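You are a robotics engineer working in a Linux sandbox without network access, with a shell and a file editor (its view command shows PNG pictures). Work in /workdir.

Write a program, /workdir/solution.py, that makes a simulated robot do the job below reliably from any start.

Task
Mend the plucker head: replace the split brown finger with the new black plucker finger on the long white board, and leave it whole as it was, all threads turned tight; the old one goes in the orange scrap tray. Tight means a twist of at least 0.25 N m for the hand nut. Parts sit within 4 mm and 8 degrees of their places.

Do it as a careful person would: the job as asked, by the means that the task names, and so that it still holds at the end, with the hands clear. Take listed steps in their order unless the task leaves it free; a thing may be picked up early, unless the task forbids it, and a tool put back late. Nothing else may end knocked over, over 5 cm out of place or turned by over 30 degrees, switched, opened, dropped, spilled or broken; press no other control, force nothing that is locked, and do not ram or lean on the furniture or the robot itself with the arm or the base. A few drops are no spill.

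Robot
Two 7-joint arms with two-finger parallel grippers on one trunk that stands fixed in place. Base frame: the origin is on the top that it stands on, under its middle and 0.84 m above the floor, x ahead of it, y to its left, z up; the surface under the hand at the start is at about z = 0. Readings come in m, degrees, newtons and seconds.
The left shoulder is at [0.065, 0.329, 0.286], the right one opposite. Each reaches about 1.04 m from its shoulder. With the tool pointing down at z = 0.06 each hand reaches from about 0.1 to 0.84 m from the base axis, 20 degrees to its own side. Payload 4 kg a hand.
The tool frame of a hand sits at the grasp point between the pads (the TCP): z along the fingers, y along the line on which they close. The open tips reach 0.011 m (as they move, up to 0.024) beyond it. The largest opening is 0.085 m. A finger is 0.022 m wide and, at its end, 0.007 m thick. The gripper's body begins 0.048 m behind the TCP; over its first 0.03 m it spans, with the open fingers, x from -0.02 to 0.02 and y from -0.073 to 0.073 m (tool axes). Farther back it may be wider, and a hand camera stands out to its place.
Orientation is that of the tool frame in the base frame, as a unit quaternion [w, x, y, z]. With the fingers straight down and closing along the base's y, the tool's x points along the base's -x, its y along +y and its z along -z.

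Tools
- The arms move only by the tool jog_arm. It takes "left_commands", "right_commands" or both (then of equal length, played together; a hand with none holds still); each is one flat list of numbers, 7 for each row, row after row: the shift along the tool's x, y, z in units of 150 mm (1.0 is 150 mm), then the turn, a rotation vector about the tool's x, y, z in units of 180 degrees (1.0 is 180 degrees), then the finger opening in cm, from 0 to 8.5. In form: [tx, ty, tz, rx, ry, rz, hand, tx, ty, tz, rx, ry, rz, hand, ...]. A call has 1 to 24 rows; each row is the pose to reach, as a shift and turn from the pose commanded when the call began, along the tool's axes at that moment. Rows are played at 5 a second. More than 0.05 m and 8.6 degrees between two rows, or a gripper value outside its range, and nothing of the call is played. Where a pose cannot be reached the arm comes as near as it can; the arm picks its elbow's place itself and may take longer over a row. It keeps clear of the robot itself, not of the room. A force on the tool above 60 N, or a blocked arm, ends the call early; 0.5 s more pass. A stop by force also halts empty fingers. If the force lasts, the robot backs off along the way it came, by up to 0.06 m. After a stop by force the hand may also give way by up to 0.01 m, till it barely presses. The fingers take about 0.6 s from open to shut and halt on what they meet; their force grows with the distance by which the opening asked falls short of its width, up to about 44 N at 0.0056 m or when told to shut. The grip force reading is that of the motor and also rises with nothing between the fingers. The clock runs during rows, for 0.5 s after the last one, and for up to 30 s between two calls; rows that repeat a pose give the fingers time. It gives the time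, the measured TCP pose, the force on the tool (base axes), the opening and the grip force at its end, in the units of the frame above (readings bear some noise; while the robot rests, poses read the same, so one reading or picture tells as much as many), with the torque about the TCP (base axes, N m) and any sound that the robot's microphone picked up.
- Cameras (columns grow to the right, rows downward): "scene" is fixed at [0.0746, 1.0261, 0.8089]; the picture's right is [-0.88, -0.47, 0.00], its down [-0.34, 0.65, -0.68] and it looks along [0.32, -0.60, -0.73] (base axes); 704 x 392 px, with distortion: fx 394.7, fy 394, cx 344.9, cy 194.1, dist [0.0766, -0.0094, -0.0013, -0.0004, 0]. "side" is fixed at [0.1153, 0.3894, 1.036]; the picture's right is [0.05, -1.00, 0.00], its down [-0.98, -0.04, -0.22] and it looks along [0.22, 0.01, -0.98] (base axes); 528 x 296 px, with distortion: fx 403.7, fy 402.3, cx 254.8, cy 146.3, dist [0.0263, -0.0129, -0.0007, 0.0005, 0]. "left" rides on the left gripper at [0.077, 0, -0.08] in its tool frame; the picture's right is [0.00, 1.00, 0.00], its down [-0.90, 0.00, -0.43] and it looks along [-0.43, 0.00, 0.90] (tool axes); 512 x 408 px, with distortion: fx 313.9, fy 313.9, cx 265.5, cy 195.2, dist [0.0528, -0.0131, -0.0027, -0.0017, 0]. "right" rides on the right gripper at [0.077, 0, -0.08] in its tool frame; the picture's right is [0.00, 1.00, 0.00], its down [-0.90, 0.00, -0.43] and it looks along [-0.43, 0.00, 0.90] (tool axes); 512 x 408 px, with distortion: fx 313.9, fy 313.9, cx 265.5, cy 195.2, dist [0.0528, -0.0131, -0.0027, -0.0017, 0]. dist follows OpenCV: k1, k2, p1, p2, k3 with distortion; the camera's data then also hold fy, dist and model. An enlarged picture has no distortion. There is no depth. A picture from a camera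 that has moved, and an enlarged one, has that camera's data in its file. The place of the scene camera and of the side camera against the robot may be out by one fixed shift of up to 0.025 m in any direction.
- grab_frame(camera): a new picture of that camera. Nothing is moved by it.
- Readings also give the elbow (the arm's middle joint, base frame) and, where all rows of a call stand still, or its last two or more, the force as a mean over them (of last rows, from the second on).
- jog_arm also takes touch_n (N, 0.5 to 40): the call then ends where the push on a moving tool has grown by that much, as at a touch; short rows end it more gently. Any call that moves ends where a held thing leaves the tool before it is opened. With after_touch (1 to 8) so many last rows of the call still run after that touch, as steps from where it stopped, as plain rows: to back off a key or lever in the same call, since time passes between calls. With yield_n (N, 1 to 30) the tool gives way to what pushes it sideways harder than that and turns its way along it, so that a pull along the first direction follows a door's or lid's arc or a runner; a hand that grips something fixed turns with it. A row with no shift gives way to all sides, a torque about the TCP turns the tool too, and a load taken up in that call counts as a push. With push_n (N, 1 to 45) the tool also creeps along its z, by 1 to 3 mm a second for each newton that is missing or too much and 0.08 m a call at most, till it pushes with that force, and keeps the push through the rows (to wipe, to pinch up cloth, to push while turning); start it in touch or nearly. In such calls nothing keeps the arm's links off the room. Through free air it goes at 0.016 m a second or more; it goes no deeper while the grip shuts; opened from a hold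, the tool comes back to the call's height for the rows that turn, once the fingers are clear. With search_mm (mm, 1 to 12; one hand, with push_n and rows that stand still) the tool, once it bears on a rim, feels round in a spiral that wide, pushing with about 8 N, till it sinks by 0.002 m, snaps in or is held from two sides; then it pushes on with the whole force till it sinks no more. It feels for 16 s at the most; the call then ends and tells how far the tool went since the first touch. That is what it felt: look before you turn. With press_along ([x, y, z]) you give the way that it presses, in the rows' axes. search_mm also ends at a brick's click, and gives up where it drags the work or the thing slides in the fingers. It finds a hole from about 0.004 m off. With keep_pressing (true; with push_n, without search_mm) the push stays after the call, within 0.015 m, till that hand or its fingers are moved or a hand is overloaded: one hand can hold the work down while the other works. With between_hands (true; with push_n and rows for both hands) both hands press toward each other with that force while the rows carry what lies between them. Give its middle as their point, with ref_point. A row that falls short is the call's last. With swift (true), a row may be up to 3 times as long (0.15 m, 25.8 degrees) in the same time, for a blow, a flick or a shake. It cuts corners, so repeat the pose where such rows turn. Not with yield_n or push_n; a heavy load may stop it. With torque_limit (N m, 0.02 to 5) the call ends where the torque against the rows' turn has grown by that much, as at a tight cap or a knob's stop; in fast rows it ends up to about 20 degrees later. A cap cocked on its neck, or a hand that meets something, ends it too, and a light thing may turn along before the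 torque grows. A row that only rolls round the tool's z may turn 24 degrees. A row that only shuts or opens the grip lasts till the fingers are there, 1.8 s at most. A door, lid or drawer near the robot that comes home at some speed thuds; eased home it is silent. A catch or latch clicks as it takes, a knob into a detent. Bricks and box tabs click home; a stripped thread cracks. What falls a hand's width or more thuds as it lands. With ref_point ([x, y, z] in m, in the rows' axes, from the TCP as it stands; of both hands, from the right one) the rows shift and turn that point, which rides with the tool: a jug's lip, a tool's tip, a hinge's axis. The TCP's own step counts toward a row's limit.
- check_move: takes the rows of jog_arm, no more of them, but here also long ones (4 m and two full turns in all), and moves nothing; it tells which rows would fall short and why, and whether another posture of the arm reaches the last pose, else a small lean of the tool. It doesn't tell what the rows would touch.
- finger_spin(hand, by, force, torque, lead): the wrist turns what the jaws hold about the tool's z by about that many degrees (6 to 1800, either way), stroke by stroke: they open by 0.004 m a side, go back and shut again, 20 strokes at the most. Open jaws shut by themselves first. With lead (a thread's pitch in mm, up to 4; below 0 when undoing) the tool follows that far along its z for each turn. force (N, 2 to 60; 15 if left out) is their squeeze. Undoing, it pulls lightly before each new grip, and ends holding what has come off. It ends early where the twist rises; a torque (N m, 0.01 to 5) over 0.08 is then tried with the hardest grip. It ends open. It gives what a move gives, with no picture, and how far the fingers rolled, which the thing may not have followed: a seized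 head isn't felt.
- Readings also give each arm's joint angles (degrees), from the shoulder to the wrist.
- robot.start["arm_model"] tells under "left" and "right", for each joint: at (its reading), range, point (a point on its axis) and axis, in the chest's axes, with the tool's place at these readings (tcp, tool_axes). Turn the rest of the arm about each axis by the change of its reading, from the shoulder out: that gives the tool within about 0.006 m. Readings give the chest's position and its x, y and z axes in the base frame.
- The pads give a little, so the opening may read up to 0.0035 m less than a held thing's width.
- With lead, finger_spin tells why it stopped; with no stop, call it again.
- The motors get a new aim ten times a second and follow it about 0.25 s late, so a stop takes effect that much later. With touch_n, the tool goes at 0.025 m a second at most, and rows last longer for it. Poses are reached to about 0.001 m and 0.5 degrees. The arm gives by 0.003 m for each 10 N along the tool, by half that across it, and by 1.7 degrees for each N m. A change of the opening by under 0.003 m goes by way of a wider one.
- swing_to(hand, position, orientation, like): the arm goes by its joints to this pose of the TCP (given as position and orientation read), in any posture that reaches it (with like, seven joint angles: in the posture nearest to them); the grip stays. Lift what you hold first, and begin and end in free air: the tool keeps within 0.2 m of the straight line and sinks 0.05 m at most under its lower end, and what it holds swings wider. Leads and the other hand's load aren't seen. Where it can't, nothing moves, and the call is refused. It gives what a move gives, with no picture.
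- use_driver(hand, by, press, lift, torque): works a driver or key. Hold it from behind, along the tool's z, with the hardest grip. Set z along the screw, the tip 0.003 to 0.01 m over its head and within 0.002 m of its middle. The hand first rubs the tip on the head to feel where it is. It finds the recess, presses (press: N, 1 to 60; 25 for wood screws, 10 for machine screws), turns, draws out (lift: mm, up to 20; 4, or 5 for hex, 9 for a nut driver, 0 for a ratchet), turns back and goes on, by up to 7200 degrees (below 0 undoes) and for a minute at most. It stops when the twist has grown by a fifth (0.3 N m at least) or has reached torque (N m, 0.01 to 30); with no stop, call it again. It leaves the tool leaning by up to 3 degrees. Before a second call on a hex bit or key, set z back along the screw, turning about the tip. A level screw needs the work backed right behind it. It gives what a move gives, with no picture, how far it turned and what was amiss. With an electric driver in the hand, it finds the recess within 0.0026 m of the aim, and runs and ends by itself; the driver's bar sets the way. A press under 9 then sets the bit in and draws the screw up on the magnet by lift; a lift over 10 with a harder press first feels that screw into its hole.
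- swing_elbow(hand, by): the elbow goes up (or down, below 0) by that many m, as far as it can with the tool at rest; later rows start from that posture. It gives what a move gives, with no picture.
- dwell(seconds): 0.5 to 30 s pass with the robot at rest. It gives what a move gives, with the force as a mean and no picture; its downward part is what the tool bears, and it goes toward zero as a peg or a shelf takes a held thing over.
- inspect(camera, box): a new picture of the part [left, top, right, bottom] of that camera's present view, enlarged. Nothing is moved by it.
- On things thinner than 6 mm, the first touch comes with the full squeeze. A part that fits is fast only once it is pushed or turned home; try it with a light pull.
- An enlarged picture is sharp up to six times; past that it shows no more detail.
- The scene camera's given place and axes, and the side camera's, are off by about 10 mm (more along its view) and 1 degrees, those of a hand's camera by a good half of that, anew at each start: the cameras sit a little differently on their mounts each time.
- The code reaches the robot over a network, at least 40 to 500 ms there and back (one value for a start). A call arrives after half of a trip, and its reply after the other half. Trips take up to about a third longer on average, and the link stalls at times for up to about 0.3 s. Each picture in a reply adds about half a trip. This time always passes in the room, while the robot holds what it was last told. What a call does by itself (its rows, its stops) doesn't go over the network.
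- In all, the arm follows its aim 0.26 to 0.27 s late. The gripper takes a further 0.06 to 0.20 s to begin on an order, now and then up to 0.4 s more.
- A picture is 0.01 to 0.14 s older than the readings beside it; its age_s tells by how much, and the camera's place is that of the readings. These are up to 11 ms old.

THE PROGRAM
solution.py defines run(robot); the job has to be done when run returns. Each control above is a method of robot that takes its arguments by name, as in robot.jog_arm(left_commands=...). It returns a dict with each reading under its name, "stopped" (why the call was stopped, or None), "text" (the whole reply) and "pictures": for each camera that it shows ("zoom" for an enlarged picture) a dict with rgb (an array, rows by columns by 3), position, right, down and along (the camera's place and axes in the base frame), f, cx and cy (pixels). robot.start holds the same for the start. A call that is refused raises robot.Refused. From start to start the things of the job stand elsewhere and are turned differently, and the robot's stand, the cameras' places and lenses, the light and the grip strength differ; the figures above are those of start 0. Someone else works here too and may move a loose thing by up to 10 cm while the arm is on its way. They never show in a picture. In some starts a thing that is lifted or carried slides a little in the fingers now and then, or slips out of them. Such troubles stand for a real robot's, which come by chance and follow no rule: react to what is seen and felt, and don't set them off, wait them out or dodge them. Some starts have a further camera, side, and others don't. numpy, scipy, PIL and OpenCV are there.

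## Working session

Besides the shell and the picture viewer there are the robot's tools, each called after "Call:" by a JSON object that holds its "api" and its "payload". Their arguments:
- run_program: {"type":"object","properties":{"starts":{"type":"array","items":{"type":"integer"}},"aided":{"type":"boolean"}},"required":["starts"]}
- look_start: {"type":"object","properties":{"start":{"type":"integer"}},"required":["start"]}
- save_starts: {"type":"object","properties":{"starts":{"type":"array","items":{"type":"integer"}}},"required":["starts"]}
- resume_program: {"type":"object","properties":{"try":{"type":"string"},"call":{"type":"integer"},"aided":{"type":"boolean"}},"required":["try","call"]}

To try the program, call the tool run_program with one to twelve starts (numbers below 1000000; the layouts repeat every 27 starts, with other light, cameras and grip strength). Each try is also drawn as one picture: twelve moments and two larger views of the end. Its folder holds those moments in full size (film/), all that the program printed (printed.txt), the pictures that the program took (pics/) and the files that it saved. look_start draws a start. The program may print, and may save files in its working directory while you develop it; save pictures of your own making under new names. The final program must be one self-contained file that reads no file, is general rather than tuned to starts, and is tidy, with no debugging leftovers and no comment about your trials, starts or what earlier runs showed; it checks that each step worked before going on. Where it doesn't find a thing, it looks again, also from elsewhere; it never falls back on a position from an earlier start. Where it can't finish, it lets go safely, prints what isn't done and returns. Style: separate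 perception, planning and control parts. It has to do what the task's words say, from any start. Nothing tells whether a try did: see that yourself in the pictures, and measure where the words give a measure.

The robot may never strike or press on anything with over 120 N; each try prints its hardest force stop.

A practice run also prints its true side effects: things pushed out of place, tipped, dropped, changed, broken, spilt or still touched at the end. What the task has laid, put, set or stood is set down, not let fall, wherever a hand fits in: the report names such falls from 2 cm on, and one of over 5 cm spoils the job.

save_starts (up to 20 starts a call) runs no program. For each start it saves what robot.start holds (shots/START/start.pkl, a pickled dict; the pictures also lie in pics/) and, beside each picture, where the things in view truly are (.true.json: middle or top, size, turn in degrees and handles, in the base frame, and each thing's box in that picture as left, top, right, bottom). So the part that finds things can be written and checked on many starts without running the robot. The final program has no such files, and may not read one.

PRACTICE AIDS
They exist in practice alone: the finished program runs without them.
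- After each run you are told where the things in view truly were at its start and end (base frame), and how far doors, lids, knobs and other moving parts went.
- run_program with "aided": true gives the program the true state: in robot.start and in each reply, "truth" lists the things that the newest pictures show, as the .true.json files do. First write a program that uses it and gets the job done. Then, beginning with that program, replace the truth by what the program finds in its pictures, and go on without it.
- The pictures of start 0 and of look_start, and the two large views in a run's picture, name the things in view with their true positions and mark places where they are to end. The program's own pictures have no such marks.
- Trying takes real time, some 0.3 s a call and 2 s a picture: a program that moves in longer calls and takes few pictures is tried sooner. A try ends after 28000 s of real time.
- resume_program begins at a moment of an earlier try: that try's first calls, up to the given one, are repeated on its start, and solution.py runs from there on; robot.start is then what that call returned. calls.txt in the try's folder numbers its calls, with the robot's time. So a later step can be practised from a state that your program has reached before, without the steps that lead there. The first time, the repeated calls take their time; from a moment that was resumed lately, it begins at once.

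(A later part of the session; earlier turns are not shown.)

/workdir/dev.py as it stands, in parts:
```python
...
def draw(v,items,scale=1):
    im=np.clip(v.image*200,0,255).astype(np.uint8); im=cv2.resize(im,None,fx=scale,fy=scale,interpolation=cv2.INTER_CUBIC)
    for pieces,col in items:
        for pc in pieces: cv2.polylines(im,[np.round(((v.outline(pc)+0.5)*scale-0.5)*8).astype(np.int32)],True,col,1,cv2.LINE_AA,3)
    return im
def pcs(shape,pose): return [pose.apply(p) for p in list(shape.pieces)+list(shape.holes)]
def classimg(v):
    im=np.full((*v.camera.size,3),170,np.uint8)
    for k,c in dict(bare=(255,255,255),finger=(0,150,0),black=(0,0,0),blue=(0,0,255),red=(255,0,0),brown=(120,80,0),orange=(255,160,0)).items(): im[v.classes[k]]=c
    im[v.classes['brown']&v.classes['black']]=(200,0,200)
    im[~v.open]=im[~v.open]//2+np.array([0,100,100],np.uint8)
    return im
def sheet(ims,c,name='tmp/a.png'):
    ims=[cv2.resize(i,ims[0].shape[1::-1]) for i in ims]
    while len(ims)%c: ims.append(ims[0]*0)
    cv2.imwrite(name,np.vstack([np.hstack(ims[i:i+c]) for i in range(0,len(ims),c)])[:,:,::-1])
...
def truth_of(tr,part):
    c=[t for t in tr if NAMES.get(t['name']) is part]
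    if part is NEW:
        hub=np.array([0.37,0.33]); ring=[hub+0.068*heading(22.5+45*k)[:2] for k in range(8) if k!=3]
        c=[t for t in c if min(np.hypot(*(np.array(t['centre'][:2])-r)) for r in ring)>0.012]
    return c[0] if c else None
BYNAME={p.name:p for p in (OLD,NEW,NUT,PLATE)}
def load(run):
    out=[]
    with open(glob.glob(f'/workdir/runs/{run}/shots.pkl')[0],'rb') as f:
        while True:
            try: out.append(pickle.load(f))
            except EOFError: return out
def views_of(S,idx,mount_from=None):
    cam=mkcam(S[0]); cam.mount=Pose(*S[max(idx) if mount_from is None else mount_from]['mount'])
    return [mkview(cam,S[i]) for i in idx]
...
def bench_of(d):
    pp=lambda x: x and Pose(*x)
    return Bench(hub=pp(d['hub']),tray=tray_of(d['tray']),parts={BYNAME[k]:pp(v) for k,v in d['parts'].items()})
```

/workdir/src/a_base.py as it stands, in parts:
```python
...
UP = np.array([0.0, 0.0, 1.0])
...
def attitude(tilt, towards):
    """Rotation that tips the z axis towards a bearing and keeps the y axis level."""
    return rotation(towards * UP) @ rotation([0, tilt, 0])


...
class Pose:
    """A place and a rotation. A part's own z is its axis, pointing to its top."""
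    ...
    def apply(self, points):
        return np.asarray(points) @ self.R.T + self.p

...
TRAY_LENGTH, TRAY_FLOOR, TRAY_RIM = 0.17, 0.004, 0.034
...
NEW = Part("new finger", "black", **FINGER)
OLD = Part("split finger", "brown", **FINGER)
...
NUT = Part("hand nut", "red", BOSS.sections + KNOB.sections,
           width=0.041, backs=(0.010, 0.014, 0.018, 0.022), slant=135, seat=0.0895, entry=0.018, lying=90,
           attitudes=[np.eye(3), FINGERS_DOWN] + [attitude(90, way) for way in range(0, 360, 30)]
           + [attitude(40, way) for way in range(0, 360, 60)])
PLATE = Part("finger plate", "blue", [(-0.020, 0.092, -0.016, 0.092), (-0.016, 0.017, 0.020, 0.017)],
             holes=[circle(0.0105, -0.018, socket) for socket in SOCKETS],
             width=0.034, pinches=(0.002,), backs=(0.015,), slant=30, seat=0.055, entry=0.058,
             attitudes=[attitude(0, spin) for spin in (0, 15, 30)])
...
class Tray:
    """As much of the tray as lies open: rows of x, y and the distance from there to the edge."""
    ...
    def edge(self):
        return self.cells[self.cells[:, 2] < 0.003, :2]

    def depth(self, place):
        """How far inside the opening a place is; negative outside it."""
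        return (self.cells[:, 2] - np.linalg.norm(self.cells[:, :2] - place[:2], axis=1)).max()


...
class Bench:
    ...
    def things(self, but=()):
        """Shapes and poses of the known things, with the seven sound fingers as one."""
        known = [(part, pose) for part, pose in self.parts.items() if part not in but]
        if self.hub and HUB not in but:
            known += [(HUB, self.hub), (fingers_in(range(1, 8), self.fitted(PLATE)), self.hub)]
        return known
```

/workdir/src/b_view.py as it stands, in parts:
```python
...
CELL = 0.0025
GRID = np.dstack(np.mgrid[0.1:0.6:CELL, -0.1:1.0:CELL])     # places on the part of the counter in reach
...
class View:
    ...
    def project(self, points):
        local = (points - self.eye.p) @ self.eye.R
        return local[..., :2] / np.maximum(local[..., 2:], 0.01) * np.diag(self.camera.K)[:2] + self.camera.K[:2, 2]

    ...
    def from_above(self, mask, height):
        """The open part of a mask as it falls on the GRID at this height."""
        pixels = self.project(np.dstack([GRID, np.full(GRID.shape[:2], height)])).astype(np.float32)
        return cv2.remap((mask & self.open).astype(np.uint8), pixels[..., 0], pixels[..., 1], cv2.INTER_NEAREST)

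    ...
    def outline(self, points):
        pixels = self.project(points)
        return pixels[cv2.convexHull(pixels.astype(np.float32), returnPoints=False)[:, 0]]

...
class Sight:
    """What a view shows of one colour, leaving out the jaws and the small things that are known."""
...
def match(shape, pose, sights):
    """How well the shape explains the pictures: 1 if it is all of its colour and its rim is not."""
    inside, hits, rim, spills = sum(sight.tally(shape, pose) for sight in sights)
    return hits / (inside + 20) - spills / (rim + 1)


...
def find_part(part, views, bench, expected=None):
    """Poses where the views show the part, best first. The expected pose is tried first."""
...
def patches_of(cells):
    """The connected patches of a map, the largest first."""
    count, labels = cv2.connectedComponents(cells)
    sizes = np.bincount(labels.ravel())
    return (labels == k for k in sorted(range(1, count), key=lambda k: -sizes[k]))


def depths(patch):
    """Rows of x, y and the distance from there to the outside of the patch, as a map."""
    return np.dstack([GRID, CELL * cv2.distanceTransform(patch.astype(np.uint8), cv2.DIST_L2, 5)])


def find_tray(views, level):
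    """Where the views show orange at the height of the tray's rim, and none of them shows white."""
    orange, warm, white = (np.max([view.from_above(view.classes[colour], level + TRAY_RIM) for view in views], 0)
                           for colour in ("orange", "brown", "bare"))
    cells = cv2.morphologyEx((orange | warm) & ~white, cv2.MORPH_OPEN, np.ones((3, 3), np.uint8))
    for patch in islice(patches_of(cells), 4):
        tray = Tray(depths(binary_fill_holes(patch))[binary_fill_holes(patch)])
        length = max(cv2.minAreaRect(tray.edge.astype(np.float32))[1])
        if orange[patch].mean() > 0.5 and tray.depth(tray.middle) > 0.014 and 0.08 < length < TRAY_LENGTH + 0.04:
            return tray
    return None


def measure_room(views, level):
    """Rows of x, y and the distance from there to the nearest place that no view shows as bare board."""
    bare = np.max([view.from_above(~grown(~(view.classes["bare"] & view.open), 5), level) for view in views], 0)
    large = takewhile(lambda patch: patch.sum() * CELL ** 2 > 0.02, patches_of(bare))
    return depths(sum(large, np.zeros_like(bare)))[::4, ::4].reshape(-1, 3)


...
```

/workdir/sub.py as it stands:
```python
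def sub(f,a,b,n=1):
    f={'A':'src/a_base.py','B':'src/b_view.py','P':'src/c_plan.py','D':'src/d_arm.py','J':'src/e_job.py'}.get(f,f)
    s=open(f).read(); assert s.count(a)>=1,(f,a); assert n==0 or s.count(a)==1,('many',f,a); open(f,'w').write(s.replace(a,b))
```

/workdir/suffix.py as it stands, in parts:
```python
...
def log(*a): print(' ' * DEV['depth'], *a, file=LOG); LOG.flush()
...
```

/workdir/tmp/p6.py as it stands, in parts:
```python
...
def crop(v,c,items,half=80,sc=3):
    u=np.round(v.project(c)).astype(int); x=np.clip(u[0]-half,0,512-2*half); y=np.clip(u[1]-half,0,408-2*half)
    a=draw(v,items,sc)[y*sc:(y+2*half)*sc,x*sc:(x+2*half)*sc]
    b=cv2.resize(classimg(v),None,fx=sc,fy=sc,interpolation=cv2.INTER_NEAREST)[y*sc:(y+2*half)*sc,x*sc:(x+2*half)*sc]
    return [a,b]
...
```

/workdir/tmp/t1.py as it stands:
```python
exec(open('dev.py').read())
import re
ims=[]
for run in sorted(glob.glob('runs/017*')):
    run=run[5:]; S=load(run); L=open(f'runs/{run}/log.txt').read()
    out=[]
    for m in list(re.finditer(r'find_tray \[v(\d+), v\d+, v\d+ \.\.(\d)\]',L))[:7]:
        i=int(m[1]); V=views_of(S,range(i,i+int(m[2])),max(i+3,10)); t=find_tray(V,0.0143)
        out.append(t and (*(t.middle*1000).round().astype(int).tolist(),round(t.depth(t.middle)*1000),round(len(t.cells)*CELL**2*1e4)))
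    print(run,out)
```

```bash
cd /workdir; cat > tmp/t2.py <<'E'
exec(open('dev.py').read())
ims=[]
for run,i in (('017_start28',0),('017_start45',0),('017_start49',0),('017_start32',0),('017_start44',36),('017_start44',51),('017_start53',0),('017_start27',0)):
    S=load(run); V=views_of(S,range(i,i+4),max(i+3,10))
    im=np.zeros((*GRID.shape[:2],3),np.uint8)
    o,w,b=(np.max([v.from_above(v.classes[c],0.0143+TRAY_RIM) for v in V],0) for c in ('orange','brown','bare'))
    im[...,0]=255*o; im[...,1]=160*w; im[...,2]=255*b
    im=cv2.resize(im[55:140,300:400],None,fx=4,fy=4,interpolation=0)
    f=lambda x,y:(int(((y+.1)/CELL-300+.5)*4),int(((x-.1)/CELL-55+.5)*4))
    cv2.rectangle(im,f(.275,.685),f(.405,.855),(255,255,255),1); ims.append(im)
    ims.append(draw(V[3],[]))
sheet(ims,4)
E
python3 tmp/t2.py
```

```text
(no output)
```

View /workdir/tmp/a.png

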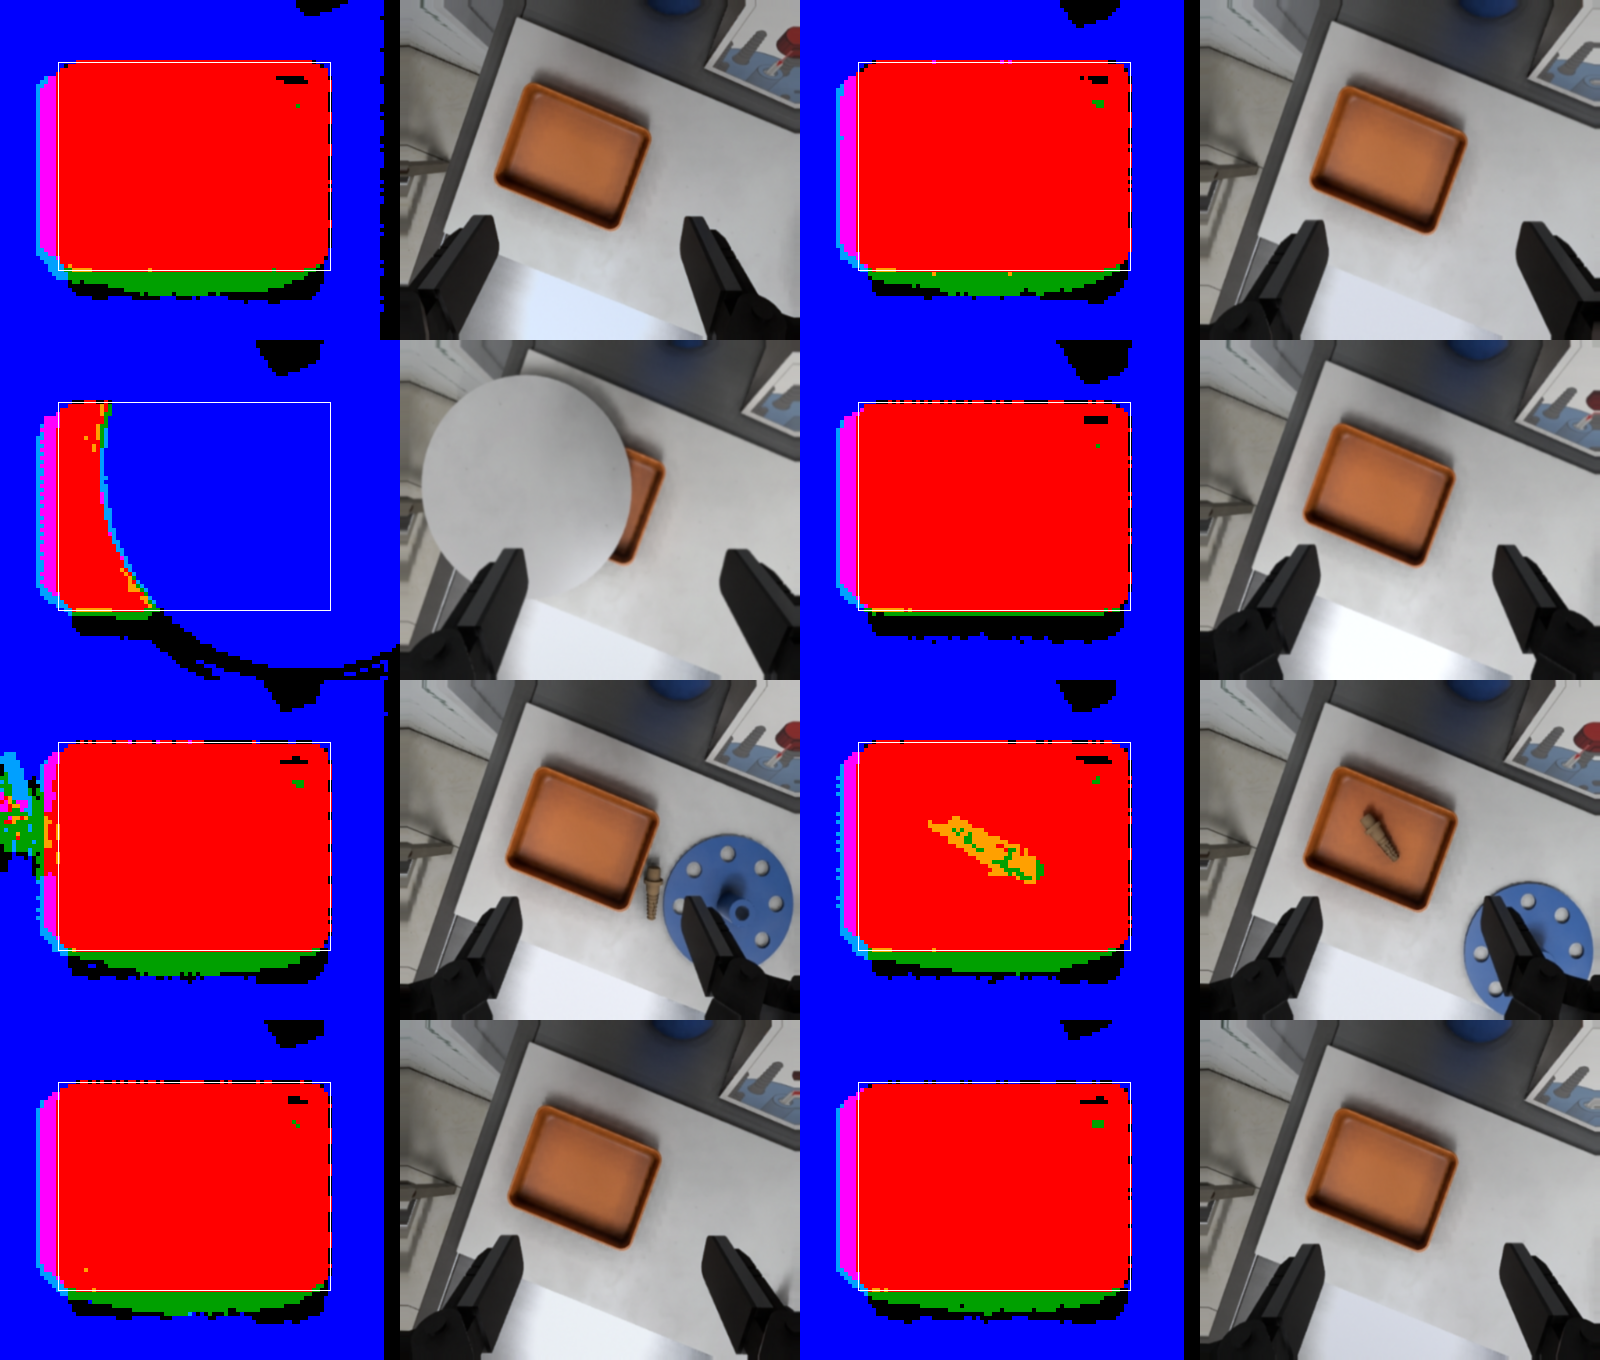

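```bash
cd /workdir; cat > tmp/e2.py <<'E'
from sub import sub
s=open('src/b_view.py').read()
a=s.index('    orange, warm, white = (np'); b=s.index('def measure_room')
s=s[:a]+'''    orange, white = (np.max([view.from_above(view.classes[colour], level + TRAY_RIM) for view in views], 0)
                     for colour in ("orange", "bare"))
    cells = binary_fill_holes(orange & ~white).astype(np.uint8)
    for patch in islice(patches_of(cv2.morphologyEx(cells, cv2.MORPH_OPEN, np.ones((5, 5), np.uint8))), 4):
        tray = Tray(depths(patch)[patch])
        length = max(cv2.minAreaRect(tray.edge.astype(np.float32))[1])
        if tray.depth(tray.middle) > 0.014 and 0.06 < length < TRAY_LENGTH + 0.04:
            return tray
    return None


'''+s[b:]
open('src/b_view.py','w').write(s)
E
python3 tmp/e2.py; python3 tmp/t1.py | cut -c1-120
cat > tmp/r1.py <<'E'
# replay all find_part calls with an expected pose: r1.py pattern [part word]
exec(open('dev.py').read())
import re
np.set_printoptions(precision=1)
def pose_from(s):
    m=re.match(r'<\[(.*?)\] t([\d.]+)>(-?\d+) s(-?\d+)>',s); p=np.array(m[1].split(),float)/1000
    return Pose(p,attitude(float(m[2]),float(m[3]) if float(m[2])>5 else float(m[4])))
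for run in sorted(glob.glob(f'runs/{sys.argv[1]}')):
    run=run[5:]; S=load(run); n=0; errs=[]; seen=set()
    for l in open(f'runs/{run}/log.txt'):
        m=re.search(r'= find_part (.*?) \[v(\d+), v(\d+)\] (<.*?s-?\d+>) -> ',l)
        if not m or (len(sys.argv)>2 and sys.argv[2] not in m[1]): continue
        part=BYNAME[m[1]]; i=int(m[3]); b=bench_of(S[i]); b.parts.pop(part,None); e=pose_from(m[4])
        key=(part,*(e.p*300).round(),round(e.tilt/30))
        if key in seen: continue
        seen.add(key)
        V=views_of(S,[i-1,i]); t0=time.time(); f=find_part(part,V,b,e); dt=time.time()-t0
        t=truth_of(S[i]['truth'] or [],part)
        if not f: print('  ',run,i,part.name,'NONE; expected',e.p*1000,'true',t and (t['centre'],t['tilt']),round(dt,1)); continue
        if t is None: continue
        c=f[0].apply(-0.0035*UP) if part is NUT else f[0].p; err=(c-t['centre'])*1000
        sc=match(part,f[0],[Sight(v,part.colour,b.things(but=[part])) for v in V])
        if np.abs(err).max()>3 or abs(f[0].tilt-t['tilt'])>6 or sc<0.72 or dt>3: print('  ',run,i,part.name,err,round(f[0].tilt),t['tilt'],round(sc,2),t['centre'],round(dt,1))
        errs.append(err)
    if errs: print(run,len(errs),np.median(errs,0))
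E
python3 tmp/r1.py '017*'
```

```text
017_start27 [(341, 769, 63, 221), (341, 769, 63, 220), (341, 769, 63, 219), (341, 771, 63, 222), (341, 769, 63, 220)]
017_start28 [(340, 769, 66, 223), (341, 768, 64, 221), (341, 769, 63, 220), (341, 771, 65, 224), (341, 769, 63, 221), (3
017_start32 [(341, 769, 63, 219), (341, 769, 63, 220), (341, 769, 64, 222), (341, 770, 64, 221), (341, 770, 64, 221), (3
017_start34 [(341, 770, 64, 222), (341, 770, 66, 222), (341, 768, 64, 221), (341, 770, 64, 222), (341, 771, 63, 222), (3
017_start38 [(341, 769, 63, 220), (341, 769, 63, 220), (341, 769, 63, 219), (341, 769, 63, 220), (342, 771, 66, 222), (3
017_start41 [(341, 769, 63, 221), (341, 771, 65, 222), (341, 769, 63, 219), (341, 771, 63, 219), (341, 771, 63, 220), (3
017_start44 [(342, 769, 66, 222), (341, 771, 64, 223), (341, 771, 64, 223), (341, 767, 64, 224), (340, 767, 66, 222), (3
017_start45 [(340, 767, 66, 223), (340, 767, 66, 224), (340, 769, 66, 223), (340, 768, 67, 225), (340, 768, 67, 222), (3
017_start46 [(341, 768, 64, 220), (341, 771, 63, 221), (341, 771, 66, 223), (341, 771, 63, 222), (341, 770, 64, 222), (3
017_start49 [(383, 706, 21, 44), (383, 706, 21, 45), (384, 706, 21, 45), (384, 705, 21, 44)]
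017_start52 [(341, 768, 64, 220), (341, 769, 63, 219), (341, 769, 63, 219), (341, 771, 63, 220), (341, 769, 63, 221), (3
017_start53 [(341, 769, 65, 220), (341, 769, 63, 220), (341, 769, 63, 219), (341, 771, 63, 219), (341, 771, 63, 220), (3
017_start27 3 [ 0.5 -0.1  0.2]
017_start28 9 [-0.1 -0.   0.8]
017_start32 8 [-0.2 -0.2  0.6]
   017_start34 32 split finger [-0.4  0.  -1. ] 0 0 0.63 [0.307, 0.356, 0.064] 1.1
017_start34 8 [ 0.1 -0.1  0.6]
   017_start38 10 new finger [-0.2 -0.1 -0.8] 98 98 0.73 [0.537, 0.167, 0.01] 3.2
   017_start38 54 new finger [-0.3 -0.3 -0.9] 98 98 0.73 [0.537, 0.167, 0.01] 3.7
   017_start38 65 new finger [-0.7  1.3 -3.8] 98 103 0.73 [0.477, 0.165, 0.023] 1.7
   017_start38 67 new finger [-0.3  1.  -1.3] 98 103 0.71 [0.477, 0.165, 0.023] 2.0
017_start38 15 [-0.   0.5 -0.9]
017_start41 11 [-0.2  0.   0.1]
   017_start44 62 split finger [-1.3 -2.3  1.3] 98 98 0.68 [0.341, 0.772, 0.029] 3.2
017_start44 12 [-0.   0.1  0.5]
   017_start45 10 new finger [-0.1 -0.  -0.4] 98 98 0.71 [0.538, 0.183, 0.011] 3.9
   017_start45 44 split finger [-0.3 -0.2  0.6] 98 98 0.73 [0.331, 0.757, 0.028] 3.1
   017_start45 46 new finger [ 0.3 -0.1 -0.5] 98 98 0.71 [0.538, 0.183, 0.011] 4.9
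   017_start45 57 new finger [ 0.8 -0.6 -0.2] 98 98 0.68 [0.245, 0.099, 0.024] 1.6
   017_start45 59 new finger [ 0.6 -0.6  0.2] 98 98 0.68 [0.245, 0.099, 0.024] 1.7
017_start45 13 [ 0.3 -0.2  1.1]
   017_start46 43 split finger [-0.8 -0.6  1.8] 98 98 0.72 [0.33, 0.763, 0.029] 3.5
017_start46 8 [-0.   0.1  1.1]
   017_start52 32 split finger [ 1.  -0.2 -0.9] 0 0 0.68 [0.307, 0.356, 0.064] 1.2
   017_start52 43 split finger [-1.2 -0.3  1. ] 98 98 0.72 [0.327, 0.763, 0.029] 2.5
   017_start52 54 new finger [-0.2  0.4 -1.6] 0 0 0.71 [0.308, 0.356, 0.064] 2.3
017_start52 11 [ 0.6 -0.2  0.7]
   017_start53 19 hand nut [ 0.8 -0.1  0.5] 0 12 0.95 [0.309, 0.33, 0.099] 0.1
   017_start53 32 hand nut [ 3.5 -4.9  4.8] 90 90 0.92 [0.26, 0.57, 0.039] 0.2
017_start53 24 [-0.1 -0.1  0.7]
```

```bash
cd /workdir; cat > tmp/crop.py <<'E'
exec(open('dev.py').read())
# crop.py run:i:part ...
ims=[]; P=dict(o=OLD,n=NEW,u=NUT,p=PLATE)
for a in sys.argv[1:]:
    run,i,k=a.split(':'); i=int(i); part=P[k]; S=load(run); b=bench_of(S[i]); b.parts.pop(part,None); V=views_of(S,[i-1,i]); t=truth_of(S[i]['truth'],part) or {'centre':[.307,.356,.064],'tilt':0,'yaw':0}
    e=Pose(np.array(t['centre']),attitude(t['tilt'],t['yaw']+(-90 if t['tilt'] else 0))); f=find_part(part,V,b,e); f=f[0] if f else e
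    for v in V:
        x,y=v.project(f.p).astype(int); x=np.clip(x,65,445); y=np.clip(y,65,340); s=Sight(v,part.colour,b.things(but=[part]))
        ims.append(cv2.resize(np.clip(v.image*260,0,255).astype(np.uint8)[y-65:y+65,x-65:x+65],(260,260),interpolation=cv2.INTER_CUBIC))
        c=classimg(v); c[~s.open&v.open]//=2; c=cv2.resize(c,None,fx=2,fy=2,interpolation=0)
        for pc in pcs(part,f): cv2.polylines(c,[np.round(v.outline(pc)*2+.5).astype(np.int32)],True,(0,255,255),1)
        c=np.ascontiguousarray(c[2*y-130:2*y+130,2*x-130:2*x+130]); cv2.putText(c,f'{match(part,f,[s]):.2f}',(4,18),0,.6,(255,0,0),2); ims.append(c)
sheet(ims,8)
E
python3 tmp/crop.py 017_start34:32:o 017_start52:32:o 017_start45:57:n 017_start52:54:n 017_start44:62:o 017_start38:54:n 017_start46:43:o 017_start28:32:o
```

```text
(no output)
```

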